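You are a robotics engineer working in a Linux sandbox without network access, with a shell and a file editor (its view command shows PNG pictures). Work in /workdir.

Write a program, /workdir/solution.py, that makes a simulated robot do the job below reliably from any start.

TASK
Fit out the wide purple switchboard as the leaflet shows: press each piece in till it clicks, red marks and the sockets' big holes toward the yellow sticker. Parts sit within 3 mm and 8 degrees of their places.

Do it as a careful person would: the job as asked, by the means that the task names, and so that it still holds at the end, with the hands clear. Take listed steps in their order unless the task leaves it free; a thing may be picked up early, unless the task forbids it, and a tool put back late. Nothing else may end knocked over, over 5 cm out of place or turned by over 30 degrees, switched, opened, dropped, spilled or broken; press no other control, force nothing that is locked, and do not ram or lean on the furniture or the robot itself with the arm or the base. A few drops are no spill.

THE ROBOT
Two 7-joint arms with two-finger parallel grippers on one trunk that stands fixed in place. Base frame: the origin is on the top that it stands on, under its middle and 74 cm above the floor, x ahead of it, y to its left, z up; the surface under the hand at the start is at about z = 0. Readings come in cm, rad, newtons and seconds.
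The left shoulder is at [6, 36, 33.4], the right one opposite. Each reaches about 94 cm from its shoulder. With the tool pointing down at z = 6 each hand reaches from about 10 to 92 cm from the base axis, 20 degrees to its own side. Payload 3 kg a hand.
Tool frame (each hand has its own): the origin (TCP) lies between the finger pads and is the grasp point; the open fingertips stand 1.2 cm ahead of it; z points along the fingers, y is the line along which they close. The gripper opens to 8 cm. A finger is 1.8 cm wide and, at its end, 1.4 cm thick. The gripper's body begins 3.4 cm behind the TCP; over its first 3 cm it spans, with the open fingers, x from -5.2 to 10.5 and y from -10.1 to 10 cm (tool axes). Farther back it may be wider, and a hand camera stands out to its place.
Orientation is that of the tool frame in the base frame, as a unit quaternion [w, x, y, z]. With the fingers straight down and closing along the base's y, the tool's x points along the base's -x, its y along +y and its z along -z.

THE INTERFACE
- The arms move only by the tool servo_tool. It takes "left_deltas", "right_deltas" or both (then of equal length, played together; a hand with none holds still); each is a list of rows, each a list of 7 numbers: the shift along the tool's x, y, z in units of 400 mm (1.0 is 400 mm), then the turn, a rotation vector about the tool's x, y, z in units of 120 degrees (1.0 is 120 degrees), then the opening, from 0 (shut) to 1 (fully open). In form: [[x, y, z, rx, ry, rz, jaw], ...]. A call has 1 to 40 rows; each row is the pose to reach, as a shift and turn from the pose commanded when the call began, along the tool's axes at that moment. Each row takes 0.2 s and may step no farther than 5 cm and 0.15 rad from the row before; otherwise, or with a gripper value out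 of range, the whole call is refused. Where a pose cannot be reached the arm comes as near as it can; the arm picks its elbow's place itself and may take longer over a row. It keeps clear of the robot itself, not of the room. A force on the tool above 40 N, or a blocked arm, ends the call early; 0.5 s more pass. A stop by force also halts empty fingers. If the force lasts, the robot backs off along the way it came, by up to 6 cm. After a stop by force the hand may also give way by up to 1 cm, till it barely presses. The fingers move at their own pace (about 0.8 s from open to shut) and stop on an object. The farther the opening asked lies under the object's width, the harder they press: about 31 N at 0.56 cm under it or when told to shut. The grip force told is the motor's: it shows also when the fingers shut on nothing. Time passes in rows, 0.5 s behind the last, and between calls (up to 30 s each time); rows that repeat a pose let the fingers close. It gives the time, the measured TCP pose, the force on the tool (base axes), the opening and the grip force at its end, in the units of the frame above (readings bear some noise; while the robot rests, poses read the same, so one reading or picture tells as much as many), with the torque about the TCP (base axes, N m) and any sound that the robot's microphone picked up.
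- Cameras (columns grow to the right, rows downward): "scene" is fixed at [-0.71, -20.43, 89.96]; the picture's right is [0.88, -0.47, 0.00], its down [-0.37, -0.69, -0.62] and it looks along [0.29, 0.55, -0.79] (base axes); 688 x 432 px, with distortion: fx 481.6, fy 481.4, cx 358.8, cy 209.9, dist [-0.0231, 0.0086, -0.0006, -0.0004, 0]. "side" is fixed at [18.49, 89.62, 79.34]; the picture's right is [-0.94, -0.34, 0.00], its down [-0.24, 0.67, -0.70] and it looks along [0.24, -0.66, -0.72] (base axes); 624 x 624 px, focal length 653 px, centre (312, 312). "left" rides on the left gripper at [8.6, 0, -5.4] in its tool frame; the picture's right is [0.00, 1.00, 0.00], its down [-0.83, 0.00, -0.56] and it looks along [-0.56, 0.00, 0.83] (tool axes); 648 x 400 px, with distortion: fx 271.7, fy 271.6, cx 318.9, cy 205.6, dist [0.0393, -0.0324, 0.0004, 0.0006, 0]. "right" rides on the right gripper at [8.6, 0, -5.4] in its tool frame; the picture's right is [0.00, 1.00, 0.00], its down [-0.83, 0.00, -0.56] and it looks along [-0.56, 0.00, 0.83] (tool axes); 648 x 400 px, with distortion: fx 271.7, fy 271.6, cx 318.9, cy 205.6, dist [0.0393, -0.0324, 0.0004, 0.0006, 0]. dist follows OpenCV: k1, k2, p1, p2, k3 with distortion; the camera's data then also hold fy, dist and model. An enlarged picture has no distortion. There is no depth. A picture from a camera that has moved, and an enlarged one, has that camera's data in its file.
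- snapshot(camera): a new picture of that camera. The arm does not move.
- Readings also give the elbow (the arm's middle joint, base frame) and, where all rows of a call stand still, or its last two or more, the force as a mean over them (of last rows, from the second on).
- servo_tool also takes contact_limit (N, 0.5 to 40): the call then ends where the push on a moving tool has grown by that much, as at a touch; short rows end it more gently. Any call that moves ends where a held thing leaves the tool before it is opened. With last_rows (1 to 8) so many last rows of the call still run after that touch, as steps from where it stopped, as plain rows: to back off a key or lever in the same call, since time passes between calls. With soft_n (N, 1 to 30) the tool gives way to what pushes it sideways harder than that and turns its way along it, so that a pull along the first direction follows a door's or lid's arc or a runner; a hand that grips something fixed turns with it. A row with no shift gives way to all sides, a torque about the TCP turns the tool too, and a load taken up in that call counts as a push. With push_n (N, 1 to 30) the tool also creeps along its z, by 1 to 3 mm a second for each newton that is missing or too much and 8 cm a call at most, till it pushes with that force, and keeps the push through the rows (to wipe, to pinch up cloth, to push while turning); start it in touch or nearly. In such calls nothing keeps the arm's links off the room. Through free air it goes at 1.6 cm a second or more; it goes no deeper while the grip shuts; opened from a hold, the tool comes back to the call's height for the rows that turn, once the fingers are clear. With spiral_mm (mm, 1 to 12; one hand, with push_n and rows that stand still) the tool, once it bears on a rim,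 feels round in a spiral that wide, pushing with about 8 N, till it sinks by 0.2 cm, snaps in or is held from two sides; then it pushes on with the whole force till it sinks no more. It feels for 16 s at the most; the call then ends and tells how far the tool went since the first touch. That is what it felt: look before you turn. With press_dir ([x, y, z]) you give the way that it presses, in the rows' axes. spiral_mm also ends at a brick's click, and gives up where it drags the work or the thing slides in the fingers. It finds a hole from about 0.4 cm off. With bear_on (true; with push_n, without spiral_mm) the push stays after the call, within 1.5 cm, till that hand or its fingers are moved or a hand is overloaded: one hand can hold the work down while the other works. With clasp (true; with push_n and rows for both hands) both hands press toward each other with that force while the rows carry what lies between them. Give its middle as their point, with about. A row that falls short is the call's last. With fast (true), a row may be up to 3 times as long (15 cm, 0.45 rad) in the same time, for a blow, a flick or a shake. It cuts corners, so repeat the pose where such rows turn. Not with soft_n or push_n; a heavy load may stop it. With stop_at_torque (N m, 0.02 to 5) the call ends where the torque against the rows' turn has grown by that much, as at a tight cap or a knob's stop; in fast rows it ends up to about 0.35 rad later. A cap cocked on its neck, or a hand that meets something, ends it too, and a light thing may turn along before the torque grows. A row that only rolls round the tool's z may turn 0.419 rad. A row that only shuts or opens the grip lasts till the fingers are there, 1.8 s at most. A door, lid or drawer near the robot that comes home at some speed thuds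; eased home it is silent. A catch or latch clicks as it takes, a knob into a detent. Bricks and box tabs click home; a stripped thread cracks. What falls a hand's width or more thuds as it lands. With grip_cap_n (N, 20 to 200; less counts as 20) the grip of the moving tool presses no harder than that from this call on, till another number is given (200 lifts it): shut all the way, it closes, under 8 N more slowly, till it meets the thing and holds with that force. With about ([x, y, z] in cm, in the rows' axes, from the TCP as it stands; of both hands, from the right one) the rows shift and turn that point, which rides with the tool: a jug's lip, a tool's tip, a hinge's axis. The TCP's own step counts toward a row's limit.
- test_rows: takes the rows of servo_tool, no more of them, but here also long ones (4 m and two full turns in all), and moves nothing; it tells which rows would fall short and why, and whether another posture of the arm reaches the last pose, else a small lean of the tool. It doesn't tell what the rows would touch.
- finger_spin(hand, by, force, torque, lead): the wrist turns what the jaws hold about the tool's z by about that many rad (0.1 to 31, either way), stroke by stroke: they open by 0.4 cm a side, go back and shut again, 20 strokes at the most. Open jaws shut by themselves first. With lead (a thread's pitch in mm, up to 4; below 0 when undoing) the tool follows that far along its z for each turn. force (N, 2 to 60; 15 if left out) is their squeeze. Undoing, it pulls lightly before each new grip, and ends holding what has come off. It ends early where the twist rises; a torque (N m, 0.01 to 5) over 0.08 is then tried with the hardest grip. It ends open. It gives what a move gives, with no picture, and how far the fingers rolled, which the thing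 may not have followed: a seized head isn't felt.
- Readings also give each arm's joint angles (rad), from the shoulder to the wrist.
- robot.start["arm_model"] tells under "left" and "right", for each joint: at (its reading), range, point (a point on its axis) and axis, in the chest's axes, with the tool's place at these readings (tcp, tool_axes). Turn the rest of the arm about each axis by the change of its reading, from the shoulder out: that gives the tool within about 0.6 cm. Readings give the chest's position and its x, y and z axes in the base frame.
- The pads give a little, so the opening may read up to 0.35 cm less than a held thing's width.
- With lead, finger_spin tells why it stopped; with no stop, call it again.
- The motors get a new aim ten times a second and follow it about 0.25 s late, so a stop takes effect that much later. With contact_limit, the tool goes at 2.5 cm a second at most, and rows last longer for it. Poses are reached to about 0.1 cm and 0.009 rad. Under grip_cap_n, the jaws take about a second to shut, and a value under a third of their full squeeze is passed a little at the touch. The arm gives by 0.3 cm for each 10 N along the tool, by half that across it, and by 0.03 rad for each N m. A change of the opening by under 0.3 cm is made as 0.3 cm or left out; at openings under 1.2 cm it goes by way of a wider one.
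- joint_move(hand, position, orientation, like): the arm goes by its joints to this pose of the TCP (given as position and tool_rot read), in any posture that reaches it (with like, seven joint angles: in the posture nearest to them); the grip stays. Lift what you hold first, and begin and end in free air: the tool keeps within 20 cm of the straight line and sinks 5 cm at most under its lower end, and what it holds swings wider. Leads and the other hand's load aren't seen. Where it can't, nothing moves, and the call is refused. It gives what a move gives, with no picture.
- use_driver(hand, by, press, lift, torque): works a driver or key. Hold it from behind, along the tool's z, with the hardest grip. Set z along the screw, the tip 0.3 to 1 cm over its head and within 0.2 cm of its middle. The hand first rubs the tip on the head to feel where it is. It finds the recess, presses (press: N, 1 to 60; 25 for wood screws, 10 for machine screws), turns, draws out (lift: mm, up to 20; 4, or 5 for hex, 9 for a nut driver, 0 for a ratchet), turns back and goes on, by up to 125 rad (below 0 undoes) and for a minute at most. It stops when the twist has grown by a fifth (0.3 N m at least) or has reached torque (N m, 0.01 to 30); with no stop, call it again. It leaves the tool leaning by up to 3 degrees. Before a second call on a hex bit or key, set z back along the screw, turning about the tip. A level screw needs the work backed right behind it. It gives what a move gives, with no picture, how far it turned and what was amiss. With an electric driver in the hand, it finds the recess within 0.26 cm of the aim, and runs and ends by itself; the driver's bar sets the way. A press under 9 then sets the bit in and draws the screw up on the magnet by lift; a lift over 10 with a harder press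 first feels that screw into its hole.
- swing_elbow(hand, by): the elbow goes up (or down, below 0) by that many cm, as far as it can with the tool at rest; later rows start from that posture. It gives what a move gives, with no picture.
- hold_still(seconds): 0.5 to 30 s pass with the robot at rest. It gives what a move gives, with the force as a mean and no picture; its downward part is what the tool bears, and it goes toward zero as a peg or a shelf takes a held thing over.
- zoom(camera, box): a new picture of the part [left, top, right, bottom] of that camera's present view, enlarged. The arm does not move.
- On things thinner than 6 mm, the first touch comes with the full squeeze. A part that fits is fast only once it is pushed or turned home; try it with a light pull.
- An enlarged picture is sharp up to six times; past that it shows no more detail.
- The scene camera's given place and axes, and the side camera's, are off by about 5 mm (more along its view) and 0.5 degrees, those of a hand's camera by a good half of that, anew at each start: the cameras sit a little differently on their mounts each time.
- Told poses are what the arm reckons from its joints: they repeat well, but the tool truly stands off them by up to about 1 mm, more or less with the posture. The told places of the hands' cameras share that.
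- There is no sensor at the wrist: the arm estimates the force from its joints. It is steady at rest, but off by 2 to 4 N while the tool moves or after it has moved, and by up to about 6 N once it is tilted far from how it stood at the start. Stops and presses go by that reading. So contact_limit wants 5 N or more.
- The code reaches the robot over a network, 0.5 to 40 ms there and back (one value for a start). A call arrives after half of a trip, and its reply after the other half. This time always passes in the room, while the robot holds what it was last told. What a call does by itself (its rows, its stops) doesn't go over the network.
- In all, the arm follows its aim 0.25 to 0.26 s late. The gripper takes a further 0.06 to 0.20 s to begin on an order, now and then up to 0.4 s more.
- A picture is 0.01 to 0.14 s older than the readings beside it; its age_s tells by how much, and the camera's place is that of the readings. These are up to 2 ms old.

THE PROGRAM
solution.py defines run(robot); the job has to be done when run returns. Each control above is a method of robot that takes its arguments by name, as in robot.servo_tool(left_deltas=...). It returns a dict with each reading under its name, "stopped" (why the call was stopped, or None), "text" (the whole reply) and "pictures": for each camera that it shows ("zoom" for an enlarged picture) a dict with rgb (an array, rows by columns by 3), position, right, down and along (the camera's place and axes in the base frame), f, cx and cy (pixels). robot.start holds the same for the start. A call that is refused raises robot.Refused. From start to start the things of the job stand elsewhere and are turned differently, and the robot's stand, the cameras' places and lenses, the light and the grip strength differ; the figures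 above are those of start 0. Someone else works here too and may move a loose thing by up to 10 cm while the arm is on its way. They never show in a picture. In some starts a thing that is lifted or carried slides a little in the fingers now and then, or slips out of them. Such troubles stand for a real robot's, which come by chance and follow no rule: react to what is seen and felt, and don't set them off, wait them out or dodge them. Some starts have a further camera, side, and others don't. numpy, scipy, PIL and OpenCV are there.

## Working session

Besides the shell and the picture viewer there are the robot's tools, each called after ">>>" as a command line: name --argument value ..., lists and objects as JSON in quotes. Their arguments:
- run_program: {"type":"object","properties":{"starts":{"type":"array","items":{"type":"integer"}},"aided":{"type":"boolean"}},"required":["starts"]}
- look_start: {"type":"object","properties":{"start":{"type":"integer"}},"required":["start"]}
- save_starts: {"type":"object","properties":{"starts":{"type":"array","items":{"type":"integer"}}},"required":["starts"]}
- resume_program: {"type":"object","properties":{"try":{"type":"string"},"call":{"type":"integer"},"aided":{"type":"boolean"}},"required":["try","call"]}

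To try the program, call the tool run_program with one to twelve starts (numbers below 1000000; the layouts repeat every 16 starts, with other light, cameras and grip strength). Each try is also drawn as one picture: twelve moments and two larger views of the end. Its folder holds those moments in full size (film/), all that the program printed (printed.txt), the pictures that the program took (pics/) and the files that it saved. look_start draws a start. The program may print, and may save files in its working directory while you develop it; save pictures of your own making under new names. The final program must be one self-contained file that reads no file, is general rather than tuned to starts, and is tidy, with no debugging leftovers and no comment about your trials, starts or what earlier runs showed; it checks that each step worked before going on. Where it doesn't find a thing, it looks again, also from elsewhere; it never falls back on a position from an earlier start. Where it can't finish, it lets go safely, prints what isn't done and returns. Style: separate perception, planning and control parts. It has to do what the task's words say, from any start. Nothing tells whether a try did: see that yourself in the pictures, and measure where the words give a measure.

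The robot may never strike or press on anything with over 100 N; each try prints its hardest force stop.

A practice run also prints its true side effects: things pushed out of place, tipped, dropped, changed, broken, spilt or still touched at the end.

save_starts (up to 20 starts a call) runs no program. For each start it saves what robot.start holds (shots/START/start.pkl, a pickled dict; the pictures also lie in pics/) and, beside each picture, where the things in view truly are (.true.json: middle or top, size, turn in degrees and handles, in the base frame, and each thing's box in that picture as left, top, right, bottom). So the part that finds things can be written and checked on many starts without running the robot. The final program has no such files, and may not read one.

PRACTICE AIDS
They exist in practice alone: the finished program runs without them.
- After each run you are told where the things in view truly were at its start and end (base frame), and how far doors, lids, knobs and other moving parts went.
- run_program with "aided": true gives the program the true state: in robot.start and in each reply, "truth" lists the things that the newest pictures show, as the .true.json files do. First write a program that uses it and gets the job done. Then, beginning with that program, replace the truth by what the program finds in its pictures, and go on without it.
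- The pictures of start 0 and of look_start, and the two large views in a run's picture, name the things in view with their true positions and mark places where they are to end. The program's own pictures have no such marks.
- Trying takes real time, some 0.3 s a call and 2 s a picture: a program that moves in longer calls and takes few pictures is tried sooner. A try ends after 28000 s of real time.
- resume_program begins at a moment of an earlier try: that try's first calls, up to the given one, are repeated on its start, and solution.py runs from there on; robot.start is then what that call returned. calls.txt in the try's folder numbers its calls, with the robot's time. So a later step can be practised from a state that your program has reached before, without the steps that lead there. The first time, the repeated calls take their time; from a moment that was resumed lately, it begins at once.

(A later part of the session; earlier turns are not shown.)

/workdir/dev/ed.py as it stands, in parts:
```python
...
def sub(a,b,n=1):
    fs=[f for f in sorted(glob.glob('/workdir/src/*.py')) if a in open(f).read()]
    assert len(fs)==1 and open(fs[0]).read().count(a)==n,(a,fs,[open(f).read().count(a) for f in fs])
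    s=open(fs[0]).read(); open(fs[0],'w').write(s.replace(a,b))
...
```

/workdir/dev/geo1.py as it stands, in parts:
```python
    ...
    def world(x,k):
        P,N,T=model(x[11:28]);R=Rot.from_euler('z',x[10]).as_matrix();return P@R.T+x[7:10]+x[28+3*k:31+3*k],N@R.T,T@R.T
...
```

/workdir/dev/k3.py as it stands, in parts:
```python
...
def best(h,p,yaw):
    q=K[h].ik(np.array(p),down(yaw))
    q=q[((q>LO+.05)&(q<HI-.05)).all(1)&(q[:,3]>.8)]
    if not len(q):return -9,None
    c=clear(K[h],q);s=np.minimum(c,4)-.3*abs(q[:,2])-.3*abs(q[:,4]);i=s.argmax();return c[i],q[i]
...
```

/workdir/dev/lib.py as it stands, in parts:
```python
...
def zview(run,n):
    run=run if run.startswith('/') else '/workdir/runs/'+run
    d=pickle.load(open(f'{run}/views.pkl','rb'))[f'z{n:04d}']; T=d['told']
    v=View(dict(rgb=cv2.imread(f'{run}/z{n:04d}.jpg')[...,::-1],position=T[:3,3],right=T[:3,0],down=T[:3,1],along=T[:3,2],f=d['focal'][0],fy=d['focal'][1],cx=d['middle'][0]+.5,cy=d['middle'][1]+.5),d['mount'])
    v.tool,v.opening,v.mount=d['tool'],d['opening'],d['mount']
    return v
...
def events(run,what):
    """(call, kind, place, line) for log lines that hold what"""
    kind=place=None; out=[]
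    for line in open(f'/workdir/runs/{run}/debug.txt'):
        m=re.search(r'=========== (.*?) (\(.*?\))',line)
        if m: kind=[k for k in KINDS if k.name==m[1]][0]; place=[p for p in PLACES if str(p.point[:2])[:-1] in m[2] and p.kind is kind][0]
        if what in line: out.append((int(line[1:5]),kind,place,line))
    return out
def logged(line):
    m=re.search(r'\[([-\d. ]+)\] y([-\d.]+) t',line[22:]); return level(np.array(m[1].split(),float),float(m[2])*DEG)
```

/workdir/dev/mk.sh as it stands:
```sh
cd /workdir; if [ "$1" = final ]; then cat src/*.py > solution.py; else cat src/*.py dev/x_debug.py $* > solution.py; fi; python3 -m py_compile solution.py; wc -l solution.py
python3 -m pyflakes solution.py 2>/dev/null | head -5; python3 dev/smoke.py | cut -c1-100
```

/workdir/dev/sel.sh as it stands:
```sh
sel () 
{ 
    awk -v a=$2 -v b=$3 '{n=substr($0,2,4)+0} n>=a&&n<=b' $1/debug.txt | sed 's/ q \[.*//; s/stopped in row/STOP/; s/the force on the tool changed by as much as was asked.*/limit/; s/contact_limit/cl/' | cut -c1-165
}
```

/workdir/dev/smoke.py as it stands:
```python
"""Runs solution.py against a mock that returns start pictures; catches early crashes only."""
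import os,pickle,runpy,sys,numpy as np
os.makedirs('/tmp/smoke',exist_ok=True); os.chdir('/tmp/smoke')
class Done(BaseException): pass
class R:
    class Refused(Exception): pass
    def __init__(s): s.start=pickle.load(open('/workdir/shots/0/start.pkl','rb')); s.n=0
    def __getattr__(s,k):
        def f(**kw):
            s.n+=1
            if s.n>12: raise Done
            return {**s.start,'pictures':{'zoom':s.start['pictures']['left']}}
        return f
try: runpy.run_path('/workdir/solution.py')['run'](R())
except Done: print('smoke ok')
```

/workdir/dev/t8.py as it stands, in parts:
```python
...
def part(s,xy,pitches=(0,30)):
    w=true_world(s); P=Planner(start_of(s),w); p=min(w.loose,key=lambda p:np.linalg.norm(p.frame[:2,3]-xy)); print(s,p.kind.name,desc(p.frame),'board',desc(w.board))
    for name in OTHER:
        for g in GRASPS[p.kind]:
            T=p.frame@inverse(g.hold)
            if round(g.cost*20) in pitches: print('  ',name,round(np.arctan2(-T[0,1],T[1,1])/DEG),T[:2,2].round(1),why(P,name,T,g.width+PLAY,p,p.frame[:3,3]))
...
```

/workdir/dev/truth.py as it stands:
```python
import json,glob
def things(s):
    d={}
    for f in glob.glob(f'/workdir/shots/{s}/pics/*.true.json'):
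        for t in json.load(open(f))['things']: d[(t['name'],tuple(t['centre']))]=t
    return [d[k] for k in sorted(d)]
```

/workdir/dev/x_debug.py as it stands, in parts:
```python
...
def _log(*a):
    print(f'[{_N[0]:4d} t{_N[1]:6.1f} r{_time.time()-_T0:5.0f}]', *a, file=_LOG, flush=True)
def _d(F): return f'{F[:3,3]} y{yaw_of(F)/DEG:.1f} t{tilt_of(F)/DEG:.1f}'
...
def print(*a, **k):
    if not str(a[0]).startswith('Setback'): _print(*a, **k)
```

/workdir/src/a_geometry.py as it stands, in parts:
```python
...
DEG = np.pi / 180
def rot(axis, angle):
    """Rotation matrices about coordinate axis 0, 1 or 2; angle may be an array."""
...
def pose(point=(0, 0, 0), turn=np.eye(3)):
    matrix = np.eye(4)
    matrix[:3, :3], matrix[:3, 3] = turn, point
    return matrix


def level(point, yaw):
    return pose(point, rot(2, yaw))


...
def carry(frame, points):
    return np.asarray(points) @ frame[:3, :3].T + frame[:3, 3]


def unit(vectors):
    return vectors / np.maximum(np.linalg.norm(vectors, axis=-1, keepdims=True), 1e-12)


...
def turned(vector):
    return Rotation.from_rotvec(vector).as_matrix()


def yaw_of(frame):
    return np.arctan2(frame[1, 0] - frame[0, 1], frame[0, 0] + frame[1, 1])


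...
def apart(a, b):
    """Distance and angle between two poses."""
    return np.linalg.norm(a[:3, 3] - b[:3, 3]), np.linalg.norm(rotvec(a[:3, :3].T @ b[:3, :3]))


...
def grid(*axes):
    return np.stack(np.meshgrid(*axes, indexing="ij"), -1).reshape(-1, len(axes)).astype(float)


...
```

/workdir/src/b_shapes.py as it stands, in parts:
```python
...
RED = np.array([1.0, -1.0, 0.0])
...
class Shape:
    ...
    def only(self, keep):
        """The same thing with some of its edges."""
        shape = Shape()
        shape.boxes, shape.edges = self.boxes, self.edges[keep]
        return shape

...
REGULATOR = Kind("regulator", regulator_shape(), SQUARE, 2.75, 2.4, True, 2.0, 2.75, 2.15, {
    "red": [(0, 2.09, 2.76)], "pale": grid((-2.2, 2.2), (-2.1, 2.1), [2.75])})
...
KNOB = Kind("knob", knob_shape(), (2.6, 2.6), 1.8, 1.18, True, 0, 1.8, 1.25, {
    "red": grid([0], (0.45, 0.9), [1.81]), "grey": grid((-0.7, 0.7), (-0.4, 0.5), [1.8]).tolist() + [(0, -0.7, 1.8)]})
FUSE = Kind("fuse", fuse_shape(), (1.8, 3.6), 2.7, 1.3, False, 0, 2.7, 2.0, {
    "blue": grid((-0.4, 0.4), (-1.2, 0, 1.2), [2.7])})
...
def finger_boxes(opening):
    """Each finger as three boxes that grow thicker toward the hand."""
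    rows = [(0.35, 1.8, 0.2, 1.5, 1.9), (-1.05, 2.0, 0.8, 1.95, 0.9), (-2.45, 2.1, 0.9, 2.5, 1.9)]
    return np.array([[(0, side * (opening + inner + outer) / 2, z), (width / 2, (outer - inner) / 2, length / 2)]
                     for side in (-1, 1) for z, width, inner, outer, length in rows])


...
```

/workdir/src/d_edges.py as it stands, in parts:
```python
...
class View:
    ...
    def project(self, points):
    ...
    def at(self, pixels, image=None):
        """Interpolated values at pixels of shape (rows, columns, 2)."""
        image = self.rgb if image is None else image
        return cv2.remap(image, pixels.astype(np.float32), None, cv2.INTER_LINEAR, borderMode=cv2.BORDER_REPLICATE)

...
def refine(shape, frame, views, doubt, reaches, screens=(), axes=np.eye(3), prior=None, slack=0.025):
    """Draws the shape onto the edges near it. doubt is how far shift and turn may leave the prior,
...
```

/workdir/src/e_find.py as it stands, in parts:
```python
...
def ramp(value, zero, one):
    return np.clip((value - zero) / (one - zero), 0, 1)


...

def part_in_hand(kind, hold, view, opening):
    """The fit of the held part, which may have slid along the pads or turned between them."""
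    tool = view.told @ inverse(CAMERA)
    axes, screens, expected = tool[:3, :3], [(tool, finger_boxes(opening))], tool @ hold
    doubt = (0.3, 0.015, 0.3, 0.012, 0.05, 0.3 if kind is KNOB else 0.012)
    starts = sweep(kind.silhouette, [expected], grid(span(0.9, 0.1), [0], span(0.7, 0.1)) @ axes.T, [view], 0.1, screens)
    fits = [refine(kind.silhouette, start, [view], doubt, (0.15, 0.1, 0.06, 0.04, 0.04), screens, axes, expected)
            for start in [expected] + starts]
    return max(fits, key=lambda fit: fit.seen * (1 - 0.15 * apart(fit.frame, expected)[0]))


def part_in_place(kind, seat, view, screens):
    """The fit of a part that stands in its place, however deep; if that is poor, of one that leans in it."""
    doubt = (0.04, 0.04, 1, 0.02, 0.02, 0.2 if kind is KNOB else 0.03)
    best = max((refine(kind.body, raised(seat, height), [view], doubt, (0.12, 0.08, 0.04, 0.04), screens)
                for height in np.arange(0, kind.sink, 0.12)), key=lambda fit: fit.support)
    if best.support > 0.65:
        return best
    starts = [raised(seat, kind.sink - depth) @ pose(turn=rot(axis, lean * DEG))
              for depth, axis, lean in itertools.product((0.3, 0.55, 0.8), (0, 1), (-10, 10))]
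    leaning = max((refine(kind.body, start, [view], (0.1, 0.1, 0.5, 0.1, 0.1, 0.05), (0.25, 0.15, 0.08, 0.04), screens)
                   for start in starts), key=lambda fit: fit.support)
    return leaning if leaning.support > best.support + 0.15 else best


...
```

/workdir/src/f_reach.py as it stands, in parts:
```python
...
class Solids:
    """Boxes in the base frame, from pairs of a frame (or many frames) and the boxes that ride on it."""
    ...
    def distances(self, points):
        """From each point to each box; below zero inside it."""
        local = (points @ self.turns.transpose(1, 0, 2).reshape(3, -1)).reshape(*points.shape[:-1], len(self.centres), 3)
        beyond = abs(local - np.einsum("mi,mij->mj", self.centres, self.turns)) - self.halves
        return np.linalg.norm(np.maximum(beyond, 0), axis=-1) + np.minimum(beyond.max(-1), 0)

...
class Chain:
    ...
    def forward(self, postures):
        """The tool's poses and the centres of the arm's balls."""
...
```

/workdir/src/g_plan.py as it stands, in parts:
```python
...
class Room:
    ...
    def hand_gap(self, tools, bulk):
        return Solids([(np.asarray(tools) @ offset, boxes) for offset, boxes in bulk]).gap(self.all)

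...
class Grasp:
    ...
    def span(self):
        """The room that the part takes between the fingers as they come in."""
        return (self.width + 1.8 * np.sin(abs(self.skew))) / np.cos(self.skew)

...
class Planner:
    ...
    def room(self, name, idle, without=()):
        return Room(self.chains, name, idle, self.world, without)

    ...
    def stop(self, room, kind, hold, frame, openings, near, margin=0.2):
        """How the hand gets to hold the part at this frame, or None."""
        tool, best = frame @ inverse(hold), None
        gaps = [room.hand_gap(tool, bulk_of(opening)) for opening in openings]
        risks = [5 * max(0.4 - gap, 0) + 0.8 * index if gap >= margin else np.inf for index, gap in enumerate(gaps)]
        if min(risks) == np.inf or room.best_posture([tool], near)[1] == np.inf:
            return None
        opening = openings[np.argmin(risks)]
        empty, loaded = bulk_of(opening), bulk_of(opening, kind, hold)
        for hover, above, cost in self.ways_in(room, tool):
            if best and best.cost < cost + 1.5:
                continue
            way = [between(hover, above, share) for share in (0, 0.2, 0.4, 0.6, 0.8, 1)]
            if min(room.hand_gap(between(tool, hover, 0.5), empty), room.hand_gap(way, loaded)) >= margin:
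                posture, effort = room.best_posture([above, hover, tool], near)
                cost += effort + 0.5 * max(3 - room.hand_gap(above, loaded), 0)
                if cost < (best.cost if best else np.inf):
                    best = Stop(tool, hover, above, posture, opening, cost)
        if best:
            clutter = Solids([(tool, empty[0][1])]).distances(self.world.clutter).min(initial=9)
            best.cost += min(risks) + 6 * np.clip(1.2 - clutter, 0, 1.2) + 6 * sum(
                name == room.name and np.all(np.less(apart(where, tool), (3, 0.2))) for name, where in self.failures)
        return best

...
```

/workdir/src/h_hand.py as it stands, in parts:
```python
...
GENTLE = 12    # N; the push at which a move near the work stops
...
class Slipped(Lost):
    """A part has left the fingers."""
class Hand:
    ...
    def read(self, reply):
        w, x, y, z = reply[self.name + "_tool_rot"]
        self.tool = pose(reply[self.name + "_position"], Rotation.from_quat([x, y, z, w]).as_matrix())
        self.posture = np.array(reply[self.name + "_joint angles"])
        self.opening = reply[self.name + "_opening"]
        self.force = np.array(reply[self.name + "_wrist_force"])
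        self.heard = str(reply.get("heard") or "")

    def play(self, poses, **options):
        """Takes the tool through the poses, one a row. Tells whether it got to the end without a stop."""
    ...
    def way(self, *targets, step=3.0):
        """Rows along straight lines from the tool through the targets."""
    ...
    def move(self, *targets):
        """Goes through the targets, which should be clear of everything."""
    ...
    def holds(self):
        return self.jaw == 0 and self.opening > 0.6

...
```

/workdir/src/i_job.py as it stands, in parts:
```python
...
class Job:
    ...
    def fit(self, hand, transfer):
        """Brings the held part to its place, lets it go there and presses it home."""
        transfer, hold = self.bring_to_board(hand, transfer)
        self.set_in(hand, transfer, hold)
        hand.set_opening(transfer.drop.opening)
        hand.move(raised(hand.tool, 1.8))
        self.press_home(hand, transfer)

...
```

View /tmp/a.png

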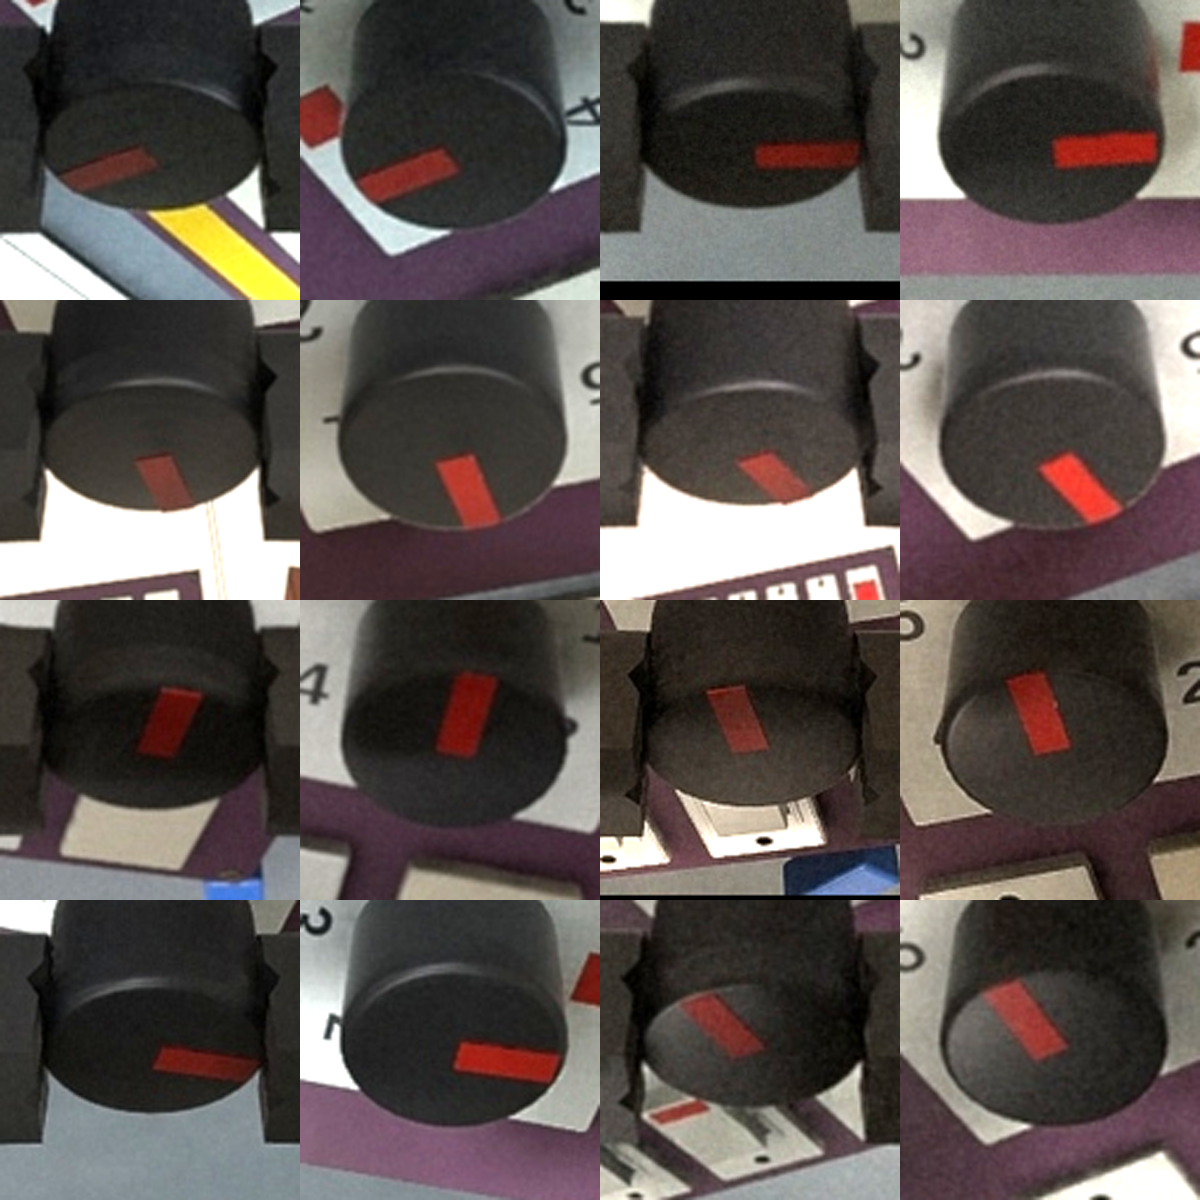

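```bash
cd /workdir/dev; cat > kn.py <<'E'
from lib import *
RUNS={'027_start4':-92,'027_start9':-83,'027_start5':-86,'027_start2':-86,'028_start0':-91,'028_start6':-91,'028_start7':-87,'028_start12':-95}
MARK=KNOB.shape.only(KNOB.shape.edges[:,16]==1)
for run,true in RUNS.items():
    out=[]
    for what in ('part_in_hand','part_in_place'):
      for n,k,pl,line in [e for e in events(run,what) if e[1] is KNOB][-2:]:
        v=zview(run,n); F=logged(line)
        f=refine(MARK,F,[v],(.2,.2,.001,.001,.001,.3),(.15,.1,.06,.04,.04),[(v.tool,finger_boxes(v.opening))],F[:3,:3])
        out.append(f'{yaw_of(F)/DEG:6.1f}>{yaw_of(f.frame)/DEG:6.1f} ({f.support:.2f})')
    print(run,true,*out)
E
python3 kn.py
```

```text
027_start4 -92  -85.9> -90.6 (0.79)  -89.0> -92.6 (0.96)  -89.2> -92.7 (0.92)  -89.1> -91.6 (1.00)
027_start9 -83  -92.8> -93.0 (0.79)  -89.9> -84.0 (0.96)  -86.0> -84.2 (0.92)  -86.8> -87.8 (0.67)
027_start5 -86  -91.3> -92.1 (0.91)  -88.7> -87.2 (0.94)  -87.4> -88.5 (1.00)  -86.5> -87.1 (0.92)
027_start2 -86  -93.5> -91.4 (0.75)  -90.1> -84.5 (0.62)  -88.4> -88.4 (1.00)  -88.9> -89.5 (0.88)
028_start0 -91  -90.8> -91.0 (0.75)  -95.8> -95.6 (0.71)  -93.0> -95.0 (0.79)  -93.1> -94.7 (0.79)
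028_start6 -91  -93.2> -92.2 (1.00)  -91.0> -90.7 (1.00)  -90.0> -90.8 (1.00)  -90.0> -90.5 (1.00)
028_start7 -87  -92.1> -88.4 (0.96)  -92.3> -89.3 (1.00)  -90.5> -89.1 (1.00)  -90.1> -88.2 (1.00)
028_start12 -95  -92.9> -96.1 (0.92)  -94.6> -96.2 (0.88)  -94.0> -95.1 (1.00)  -94.2> -95.9 (1.00)
```

```bash
cd /workdir/dev; cat > kn.py <<'E'
from lib import *
RUNS={'027_start4':-92,'027_start9':-83,'027_start5':-86,'027_start2':-86,'028_start0':-91,'028_start6':-91,'028_start7':-87,'028_start12':-95}
tiles=[]
def mark_turn(frame, view, screens):
    xs, ys = span(0.5, 0.02), np.arange(0.25, 1.05, 0.02)
    points = carry(frame, grid(xs, ys, [KNOB.top])).reshape(len(xs), len(ys), 3)
    rgb = view.at(view.project(points))
    red = rgb @ RED
    red = ramp(red, *np.percentile(red,10)+np.array([.25,.75])*(np.percentile(red,85)-np.percentile(red,10)))
    middles = xs @ red / red.sum(0)
    slope, off = np.polyfit(ys, middles, 1)
    return -np.arctan(slope), np.std(middles-slope*ys-off), red.sum(0).mean()*.02
for run,true in RUNS.items():
    out=[];row=[]
    for what in ('part_in_hand','part_in_place'):
      for n,k,pl,line in [e for e in events(run,what) if e[1] is KNOB][-2:]:
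        v=zview(run,n); F=logged(line)
        a,sd,w=mark_turn(F,v,[])
        out.append(f'{yaw_of(F)/DEG:6.1f}>{(yaw_of(F)+a)/DEG:6.1f} ({sd:.3f} {w:.2f})')
        g=span(1.5,.02); P=carry(level(F[:3,3],true*DEG),grid(g,g,[1.8])).reshape(len(g),len(g),3)
        im=np.clip(v.at(v.project(P))[...,::-1]*1.5,0,255).astype(np.uint8).copy(); im[[65,85],::3]=255; row.append(im)
    tiles.append(np.hstack(row))
    print(run,true,*out)
cv2.imwrite('/tmp/a.png',np.vstack([np.hstack(tiles[i:i+2]) for i in range(0,8,2)]))
E
python3 kn.py
```

```text
027_start4 -92  -85.9> -90.0 (0.006 0.45)  -89.0> -91.2 (0.008 0.48)  -89.2> -92.4 (0.004 0.46)  -89.1> -92.6 (0.003 0.46)
027_start9 -83  -92.8> -86.4 (0.004 0.49)  -89.9> -82.7 (0.003 0.49)  -86.0> -80.9 (0.002 0.47)  -86.8> -82.9 (0.004 0.47)
027_start5 -86  -91.3> -89.7 (0.005 0.43)  -88.7> -86.7 (0.003 0.43)  -87.4> -86.7 (0.001 0.44)  -86.5> -86.4 (0.002 0.44)
027_start2 -86  -93.5> -91.5 (0.003 0.47)  -90.1> -86.0 (0.004 0.47)  -88.4> -85.6 (0.002 0.45)  -88.9> -86.1 (0.002 0.45)
028_start0 -91  -90.8> -90.6 (0.002 0.44)  -95.8> -93.5 (0.003 0.44)  -93.0> -91.4 (0.003 0.45)  -93.1> -91.7 (0.001 0.44)
028_start6 -91  -93.2> -92.0 (0.002 0.43)  -91.0> -90.4 (0.002 0.44)  -90.0> -91.5 (0.001 0.42)  -90.0> -91.0 (0.002 0.43)
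028_start7 -87  -92.1> -88.6 (0.004 0.50)  -92.3> -88.5 (0.004 0.46)  -90.5> -87.0 (0.003 0.46)  -90.1> -87.2 (0.001 0.45)
028_start12 -95  -92.9> -95.1 (0.005 0.44)  -94.6> -96.6 (0.004 0.44)  -94.0> -95.8 (0.002 0.44)  -94.2> -95.4 (0.002 0.44)
```

View /tmp/a.png

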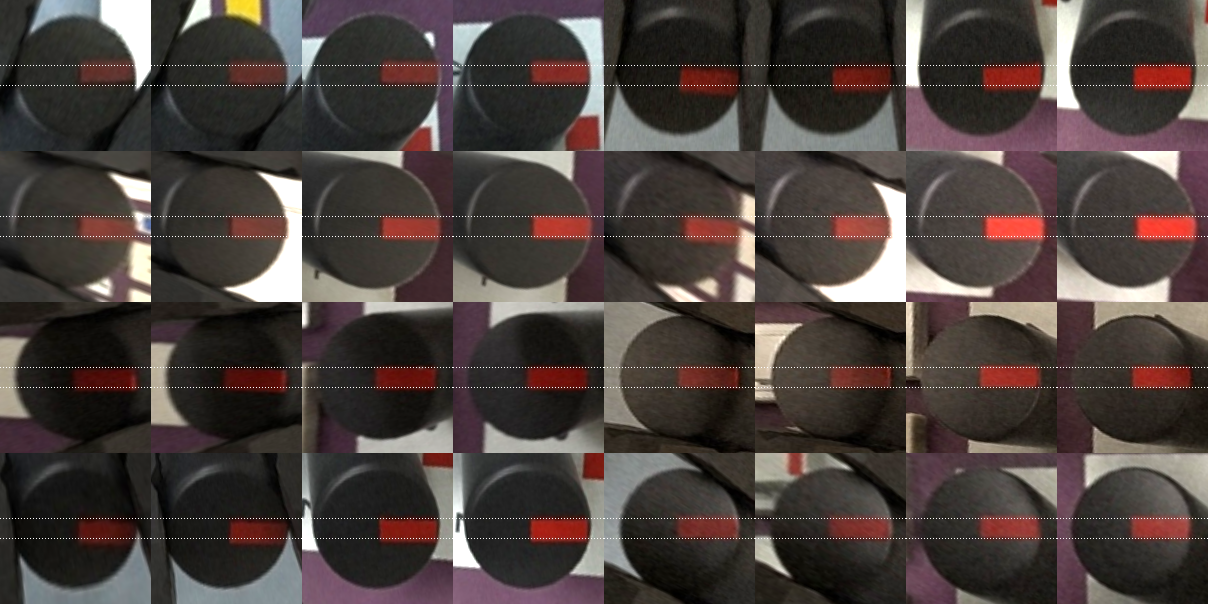

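```bash
cd /workdir/dev; cat ed.py; python3 - <<'E'
from ed import *
sub('''def part_in_hand(kind, hold, view, opening):''','''def pointing(kind, fit, view):
    """The fit; that of a knob turned to the line through the middle of its red mark."""
    if kind is not KNOB:
        return fit
    across, along = span(0.56, 0.02), np.arange(0.25, 1.05, 0.02)
    points = carry(fit.frame, grid(across, along, [KNOB.top])).reshape(len(across), len(along), 3)
    red = view.at(view.project(points)) @ RED
    low, high = np.percentile(red, (10, 87))
    red = ramp((red - low) / (high - low + 1e-6), 0.25, 0.75) + 1e-9
    middles = across @ red / red.sum(0)
    slope, offset = np.polyfit(along, middles, 1)
    straight = np.std(middles - slope * along - offset) < 0.015 and abs(slope) < 0.4
    return replace(fit, frame=fit.frame @ pose(turn=rot(2, -np.arctan(slope)))) if straight else fit


def part_in_hand(kind, hold, view, opening):''')
sub('''    return max(fits, key=lambda fit: fit.seen * (1 - 0.15 * apart(fit.frame, expected)[0]))''','''    return pointing(kind, max(fits, key=lambda fit: fit.seen * (1 - 0.15 * apart(fit.frame, expected)[0])), view)''')
sub('''    if best.support > 0.65:
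        return best
    starts''','''    if best.support > 0.65:
        return pointing(kind, best, view)
    starts''')
sub('''    return leaning if leaning.support > best.support + 0.15 else best''','''    return pointing(kind, leaning if leaning.support > best.support + 0.15 else best, view)''')
sub('''                cost += effort + 0.5 * max(3 - room.hand_gap(above, loaded), 0)
''','''                clutter = Solids([(np.array([tool, *way[:2]]), empty[0][1])]).distances(self.world.clutter).min(initial=9)
                cost += effort + 0.5 * max(3 - room.hand_gap(above, loaded), 0) + 6 * np.clip(1.5 - clutter, 0, 1.5)
''')
sub('''            clutter = Solids([(tool, empty[0][1])]).distances(self.world.clutter).min(initial=9)
            best.cost += min(risks) + 6 * np.clip(1.2 - clutter, 0, 1.2) + 6 * sum(
''','''            best.cost += min(risks) + 6 * sum(
''')
E
cd ..; bash dev/mk.sh; cd runs; . ../dev/sel.sh; sel 028_start0 385 448 | grep -v "board_\|sight_held"
```

```text
import glob
def sub(a,b,n=1):
    fs=[f for f in sorted(glob.glob('/workdir/src/*.py')) if a in open(f).read()]
    assert len(fs)==1 and open(fs[0]).read().count(a)==n,(a,fs,[open(f).read().count(a) for f in fs])
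    s=open(fs[0]).read(); open(fs[0],'w').write(s.replace(a,b))
def swap(start,end,new):
    """replace from the start marker up to (not including) the end marker"""
    fs=[f for f in sorted(glob.glob('/workdir/src/*.py')) if start in open(f).read()]
    assert len(fs)==1,(start,fs)
    s=open(fs[0]).read(); assert s.count(start)==1,start; i=s.index(start); j=s.index(end,i+1) if end else len(s)
    open(fs[0],'w').write(s[:i]+new+s[j:])
2269 solution.py
Stopping: the left hand fell short.
Not fitted: socket, socket, regulator, fuse holder, switch, switch, switch, switch, switch, blank, n
[ 385 t 703.7 r  759]       servo r 11 {'cl': 12} [23.3  10.85  2.67] F [-0.7 -1.3  0. ] o 4.8  
[ 386 t 705.3 r  761]       servo r 1  [23.3  10.85  2.67] F [-0.7 -1.1  0.1] o 3.53  
[ 387 t 707.0 r  762]       servo r 6  [23.66 10.04 14.03] F [-1.2 -0.5 -1.5] o 3.53  
[ 388 t 709.9 r  765]       joint r 0  [42.31 35.78 13.97] F [-1.8 -4.1 -0.7] o 3.53  
[ 389 t 709.9 r  766] part_in_hand [42.3  36.06 11.26] y-93.2 t0.8 sup 0.97 n 47 (0.0s)
[ 390 t 712.2 r  769]       servo r 8 {'cl': 12} [42.22 36.51 11.09] F [-0.9 -2.2 -0.8] o 3.53  
[ 391 t 714.3 r  772]       servo r 8 {'cl': 12} [42.32 36.61  8.72] F [-1.1 -3.8  0.1] o 3.53  
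[ 392 t 714.3 r  773] part_in_hand [42.31 36.82  5.95] y-93.5 t1.2 sup 0.85 n 41 (0.0s)
[ 393 t 718.2 r  778]       servo r 16 {'cl': 7} [42.2  36.52  7.32] F [-0.3 -2.   1. ] o 3.53 STOP 16 (right hand): limit
[ 394 t 719.8 r  780]       servo r 5 {'cl': 14} [42.22 36.52  7.28] F [-2.4 -4.5  5.3] o 3.53  
[ 395 t 721.1 r  781]       servo r 1  [42.23 36.5   7.26] F [-1.  -2.5  0.3] o 4.22  
[ 396 t 722.0 r  781]       servo r 2  [42.25 36.44  8.86] F [-0.4 -3.3  1.3] o 4.22  
[ 397 t 722.0 r  782] part_in_place [42.22 36.75  4.5 ] y-93.5 t1.0 sup 0.92 n 38 (0.1s)
[ 397 t 722.0 r  782] height_in_place fuse 0.528 (0.2s)
[ 398 t 723.4 r  783]       servo r 1  [42.22 36.43  8.84] F [-0.4 -1.4 -0.9] o 0.0  
[ 399 t 724.9 r  784]       servo r 5 {'cl': 12} [42.32 37.18  8.89] F [-1.4 -2.   1.2] o 0.0  
[ 400 t 731.6 r  793]       servo r 37 {'cl': 28} [42.35 37.32  8.6 ] F [ 0.5 -2.2  3.2] o 0.0 STOP 31 (right hand): limit
[ 401 t 732.5 r  795]       servo r 2  [42.19 37.1  10.27] F [-1.5 -2.1 -1.6] o 4.18  
[ 402 t 732.5 r  795] part_in_place [42.21 36.74  4.42] y-93.5 t0.6 sup 1.00 n 41 (0.1s)
[ 402 t 732.5 r  795] height_in_place fuse 0.430 (0.2s)
[ 403 t 734.0 r  796]       servo r 1  [42.2  37.09 10.31] F [-1.3 -1.8 -1.1] o 0.0  
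[ 404 t 735.3 r  797]       servo r 4 {'cl': 12} [42.19 37.17  8.87] F [-1.1 -2.  -0.1] o 0.0  
[ 405 t 742.3 r  804]       servo r 38 {'cl': 33} [42.37 37.44  8.6 ] F [-1.5 -2.5  1. ] o 0.0 STOP 32 (right hand): limit
[ 406 t 743.2 r  805]       servo r 2  [42.26 37.16 10.29] F [-0.9 -0.6 -0.4] o 4.18  
[ 407 t 743.2 r  805] part_in_place [42.24 36.74  4.43] y-93.4 t1.0 sup 1.00 n 41 (0.1s)
[ 407 t 743.2 r  805] height_in_place fuse 0.433 (0.1s)
[ 408 t 744.5 r  806]       servo r 1  [42.27 37.16 10.31] F [-1.  -0.6 -0.6] o 0.0  
[ 409 t 745.8 r  808]       servo r 4 {'cl': 12} [42.31 37.13  8.84] F [-1.4 -1.8  0. ] o 0.0  
[ 410 t 753.3 r  819]       servo r 39 {'cl': 37} [42.32 37.33  8.58] F [ 0.2 -2.6  2.2] o 0.0 STOP 35 (right hand): limit
[ 411 t 754.2 r  821]       servo r 2  [42.26 37.02 10.4 ] F [-1.  -1.4 -1.6] o 4.18  
[ 412 t 754.2 r  822] part_in_place [42.24 36.77  4.45] y-93.7 t0.8 sup 1.00 n 41 (0.1s)
[ 412 t 754.2 r  822] height_in_place fuse 0.432 (0.2s)
[ 412 t 754.2 r  822] !!!!!! SETBACK the fuse does not click home
[ 413 t 755.7 r  823]       servo r 4  [42.3  35.76 13.95] F [-0.7 -1.6 -0.4] o 4.18  
[ 414 t 758.2 r  824]       joint r 0  [36.32 -7.99 42.69] F [ 0.8  0.7 -2.2] o 4.18  
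[ 415 t 759.3 r  825]       servo r 1  [36.25 -7.94 42.7 ] F [ 0.7 -0.4 -2.2] o 7.97  
[ 420 t 761.7 r  830]       joint r 0  [ 46.24 -42.16  71.98] F [-1.2 -2.3  0.4] o 7.97  
[ 421 t 764.2 r  832]       joint l 0  [36.27 39.99 42.64] F [ 1.2 -0.3  0.6] o 6.38  
[ 422 t 765.1 r  832]       servo l 1  [36.28 39.99 42.64] F [ 1.3 -0.3  0.6] o 7.98  
[ 426 t 765.1 r  860] find_leads 0.53[42. 37.  6.] 0.53[42. 37.  6.] 0.16[42. 37.  6.] 0.14[41. 37.  6.] (16.6s)
[ 426 t 765.1 r  877] find_leads 0.62[42. 37.  6.] 0.62[42. 37.  6.] 0.31[41. 37.  6.] 0.18[43. 37.  6.] (16.4s)
[ 427 t 796.7 r  894]       joint l 0  [46.13 36.87 19.53] F [1.5 0.8 0.9] o 7.98  
[ 428 t 797.8 r  895]       servo l 3  [46.11 36.87 19.55] F [2.3 0.2 0.4] o 7.98  
[ 430 t 799.3 r  897]       servo l 5  [50.13 44.84 19.52] F [ 0.8 -0.7  0.2] o 7.98  
[ 432 t 801.4 r  899]       servo l 7  [50.13 28.74 19.5 ] F [0.7 1.2 0.5] o 7.98  
[ 434 t 803.5 r  901]       servo l 8  [38.15 36.95 19.51] F [ 2.9 -1.2  0.5] o 7.98  
[ 435 t 803.5 r  910] part_astray fuse near [42.06 36.84  5.93] views 4: [42.18 36.87  4.51] y86.5 t3.1 score 0.96 sup 1.00 (7.7s)
[ 435 t 803.5 r  910] search missing [] (48.7s)
[ 435 t 803.5 r  910] next_transfer =========== fuse (-10.8, 3, -0.95) left from [42.18 36.87  4.51] y86.5 t3.1 cost 1.1 grasp 0.0 w 1.8 p0 r0 sh0.0 PRESS (0.3s)
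[ 436 t 813.4 r  916]       joint l 0  [42.27 36.72 14.01] F [-0.6 -0.5  0. ] o 7.98  
[ 437 t 814.7 r  917]       servo l 1  [42.26 36.71 14.  ] F [-0.6 -0.5  0.1] o 2.45  
[ 439 t 817.2 r  920]       servo l 8 {'cl': 12} [42.14 36.66 10.8 ] F [0.9 1.5 1.6] o 2.45  
[ 440 t 818.7 r  921]       servo l 5 {'cl': 12} [42.23 36.77  9.31] F [-0.6  0.2  1.5] o 2.45  
[ 441 t 818.7 r  922] part_in_place [42.26 36.7   4.44] y86.8 t0.2 sup 0.97 n 39 (0.1s)
[ 441 t 818.7 r  922] height_in_place fuse 0.413 (0.2s)
[ 442 t 820.0 r  923]       servo l 1  [42.22 36.77  9.31] F [-0.7  0.2  1.6] o 0.0  
[ 443 t 821.1 r  924]       servo l 3 {'cl': 12} [42.27 36.63  8.67] F [0.4 0.5 1.6] o 0.0  
[ 444 t 825.6 r  931]       servo l 35 {'cl': 28} [42.34 36.64  7.96] F [1.1 0.5 4.3] o 0.0 STOP 20 (left hand): limit
[ 445 t 826.5 r  932]       servo l 2  [42.14 36.68 10.28] F [ 1.5  0.3 -1.3] o 2.4  
[ 446 t 826.5 r  933] part_in_place [42.24 36.72  4.04] y86.2 t0.7 sup 0.90 n 36 (0.1s)
[ 446 t 826.5 r  933] height_in_place fuse 0.027 (0.2s)
[ 447 t 828.0 r  934]       servo l 4  [42.23 36.73 14.02] F [ 0.7  1.2 -1. ] o 2.4  
[ 448 t 831.5 r  937]       joint l 0  [45.35 41.7  72.92] F [ 1.3  1.1 -1.2] o 2.4  
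[ 448 t 831.5 r  937] END
```

```bash
cd /workdir/dev; cat > x_drop2.py <<'E'

_R={'rng':None,'n':0,'mode':None}
_DROPS=7
def _let_go(job,hand,move):
    _R['n']+=1; mode=_R['mode']; _R['mode']=None
    hand.jaw=min(hand.opening+.8,8)
    try: hand.play(hand.way(move,step=2))
    except Setback: pass
    hand.read(job.robot.hold_still(seconds=2)); _log('DELIBERATE',mode,_d(hand.tool))
    raise Slipped('test drop')
_take=Job.take; _travel=Job.travel; _come=Job.come_in
def _take2(self,hand,tr):
    if _R['rng'] is None: _R['rng']=np.random.default_rng(int(self.robot.start['right_position'][0]*100)+int(self.robot.start['pictures']['scene']['f']*100))
    g=_R['rng']; _R['mode']=None
    _take(self,hand,tr)
    p=.75 if tr.part.kind in (KNOB,FUSE,REGULATOR) else .3
    if not tr.part.stray and g.random()<p and (_R['n']<_DROPS-2 or tr.part.kind in (KNOB,FUSE) and _R['n']<_DROPS):
        _R['mode']=g.choice(['lift','mid','above','low'])
        if _R['mode']=='lift': _let_go(self,hand,pose(g.normal(size=3)*(2,2,.5))@hand.tool@pose(turn=turned(g.normal(size=3)*.15)))
def _travel2(self,hand,goal,transfer=None):
    g=_R['rng']
    if transfer and _R['mode']=='mid':
        mid=hand.posture+g.uniform(.3,.8)*(goal-hand.posture); ch=self.planner.chains[hand.name]
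        try: _travel(self,hand,mid,transfer)
        except Slipped: raise
        except Setback: pass
        d=unit((ch.forward(goal)[0][0][:3,3]-hand.tool[:3,3])*(1,1,0))
        _let_go(self,hand,pose(6*d)@hand.tool@pose(turn=turned(g.normal(size=3)*.15)))
    _travel(self,hand,goal,transfer)
    if transfer and _R['mode']=='above': _let_go(self,hand,pose(g.normal(size=3)*(1.5,1.5,0))@hand.tool@pose(turn=turned(g.normal(size=3)*.1)))
def _come2(self,hand,stop,end,limit=GENTLE):
    if _R['mode']=='low' and hand.holds():
        hand.way_out=[stop.hover,stop.above]; hand.move(stop.hover); _let_go(self,hand,pose(_R['rng'].normal(size=3)*(.3,.3,0)-Z*.5)@hand.tool)
    return _come(self,hand,stop,end,limit)
Job.take=_take2; Job.travel=_travel2; Job.come_in=_come2
E
cd ..; bash dev/mk.sh dev/x_drop2.py
```

```text
2304 solution.py
Stopping: the left hand fell short.
Not fitted: socket, socket, regulator, fuse holder, switch, switch, switch, switch, switch, blank, n
```

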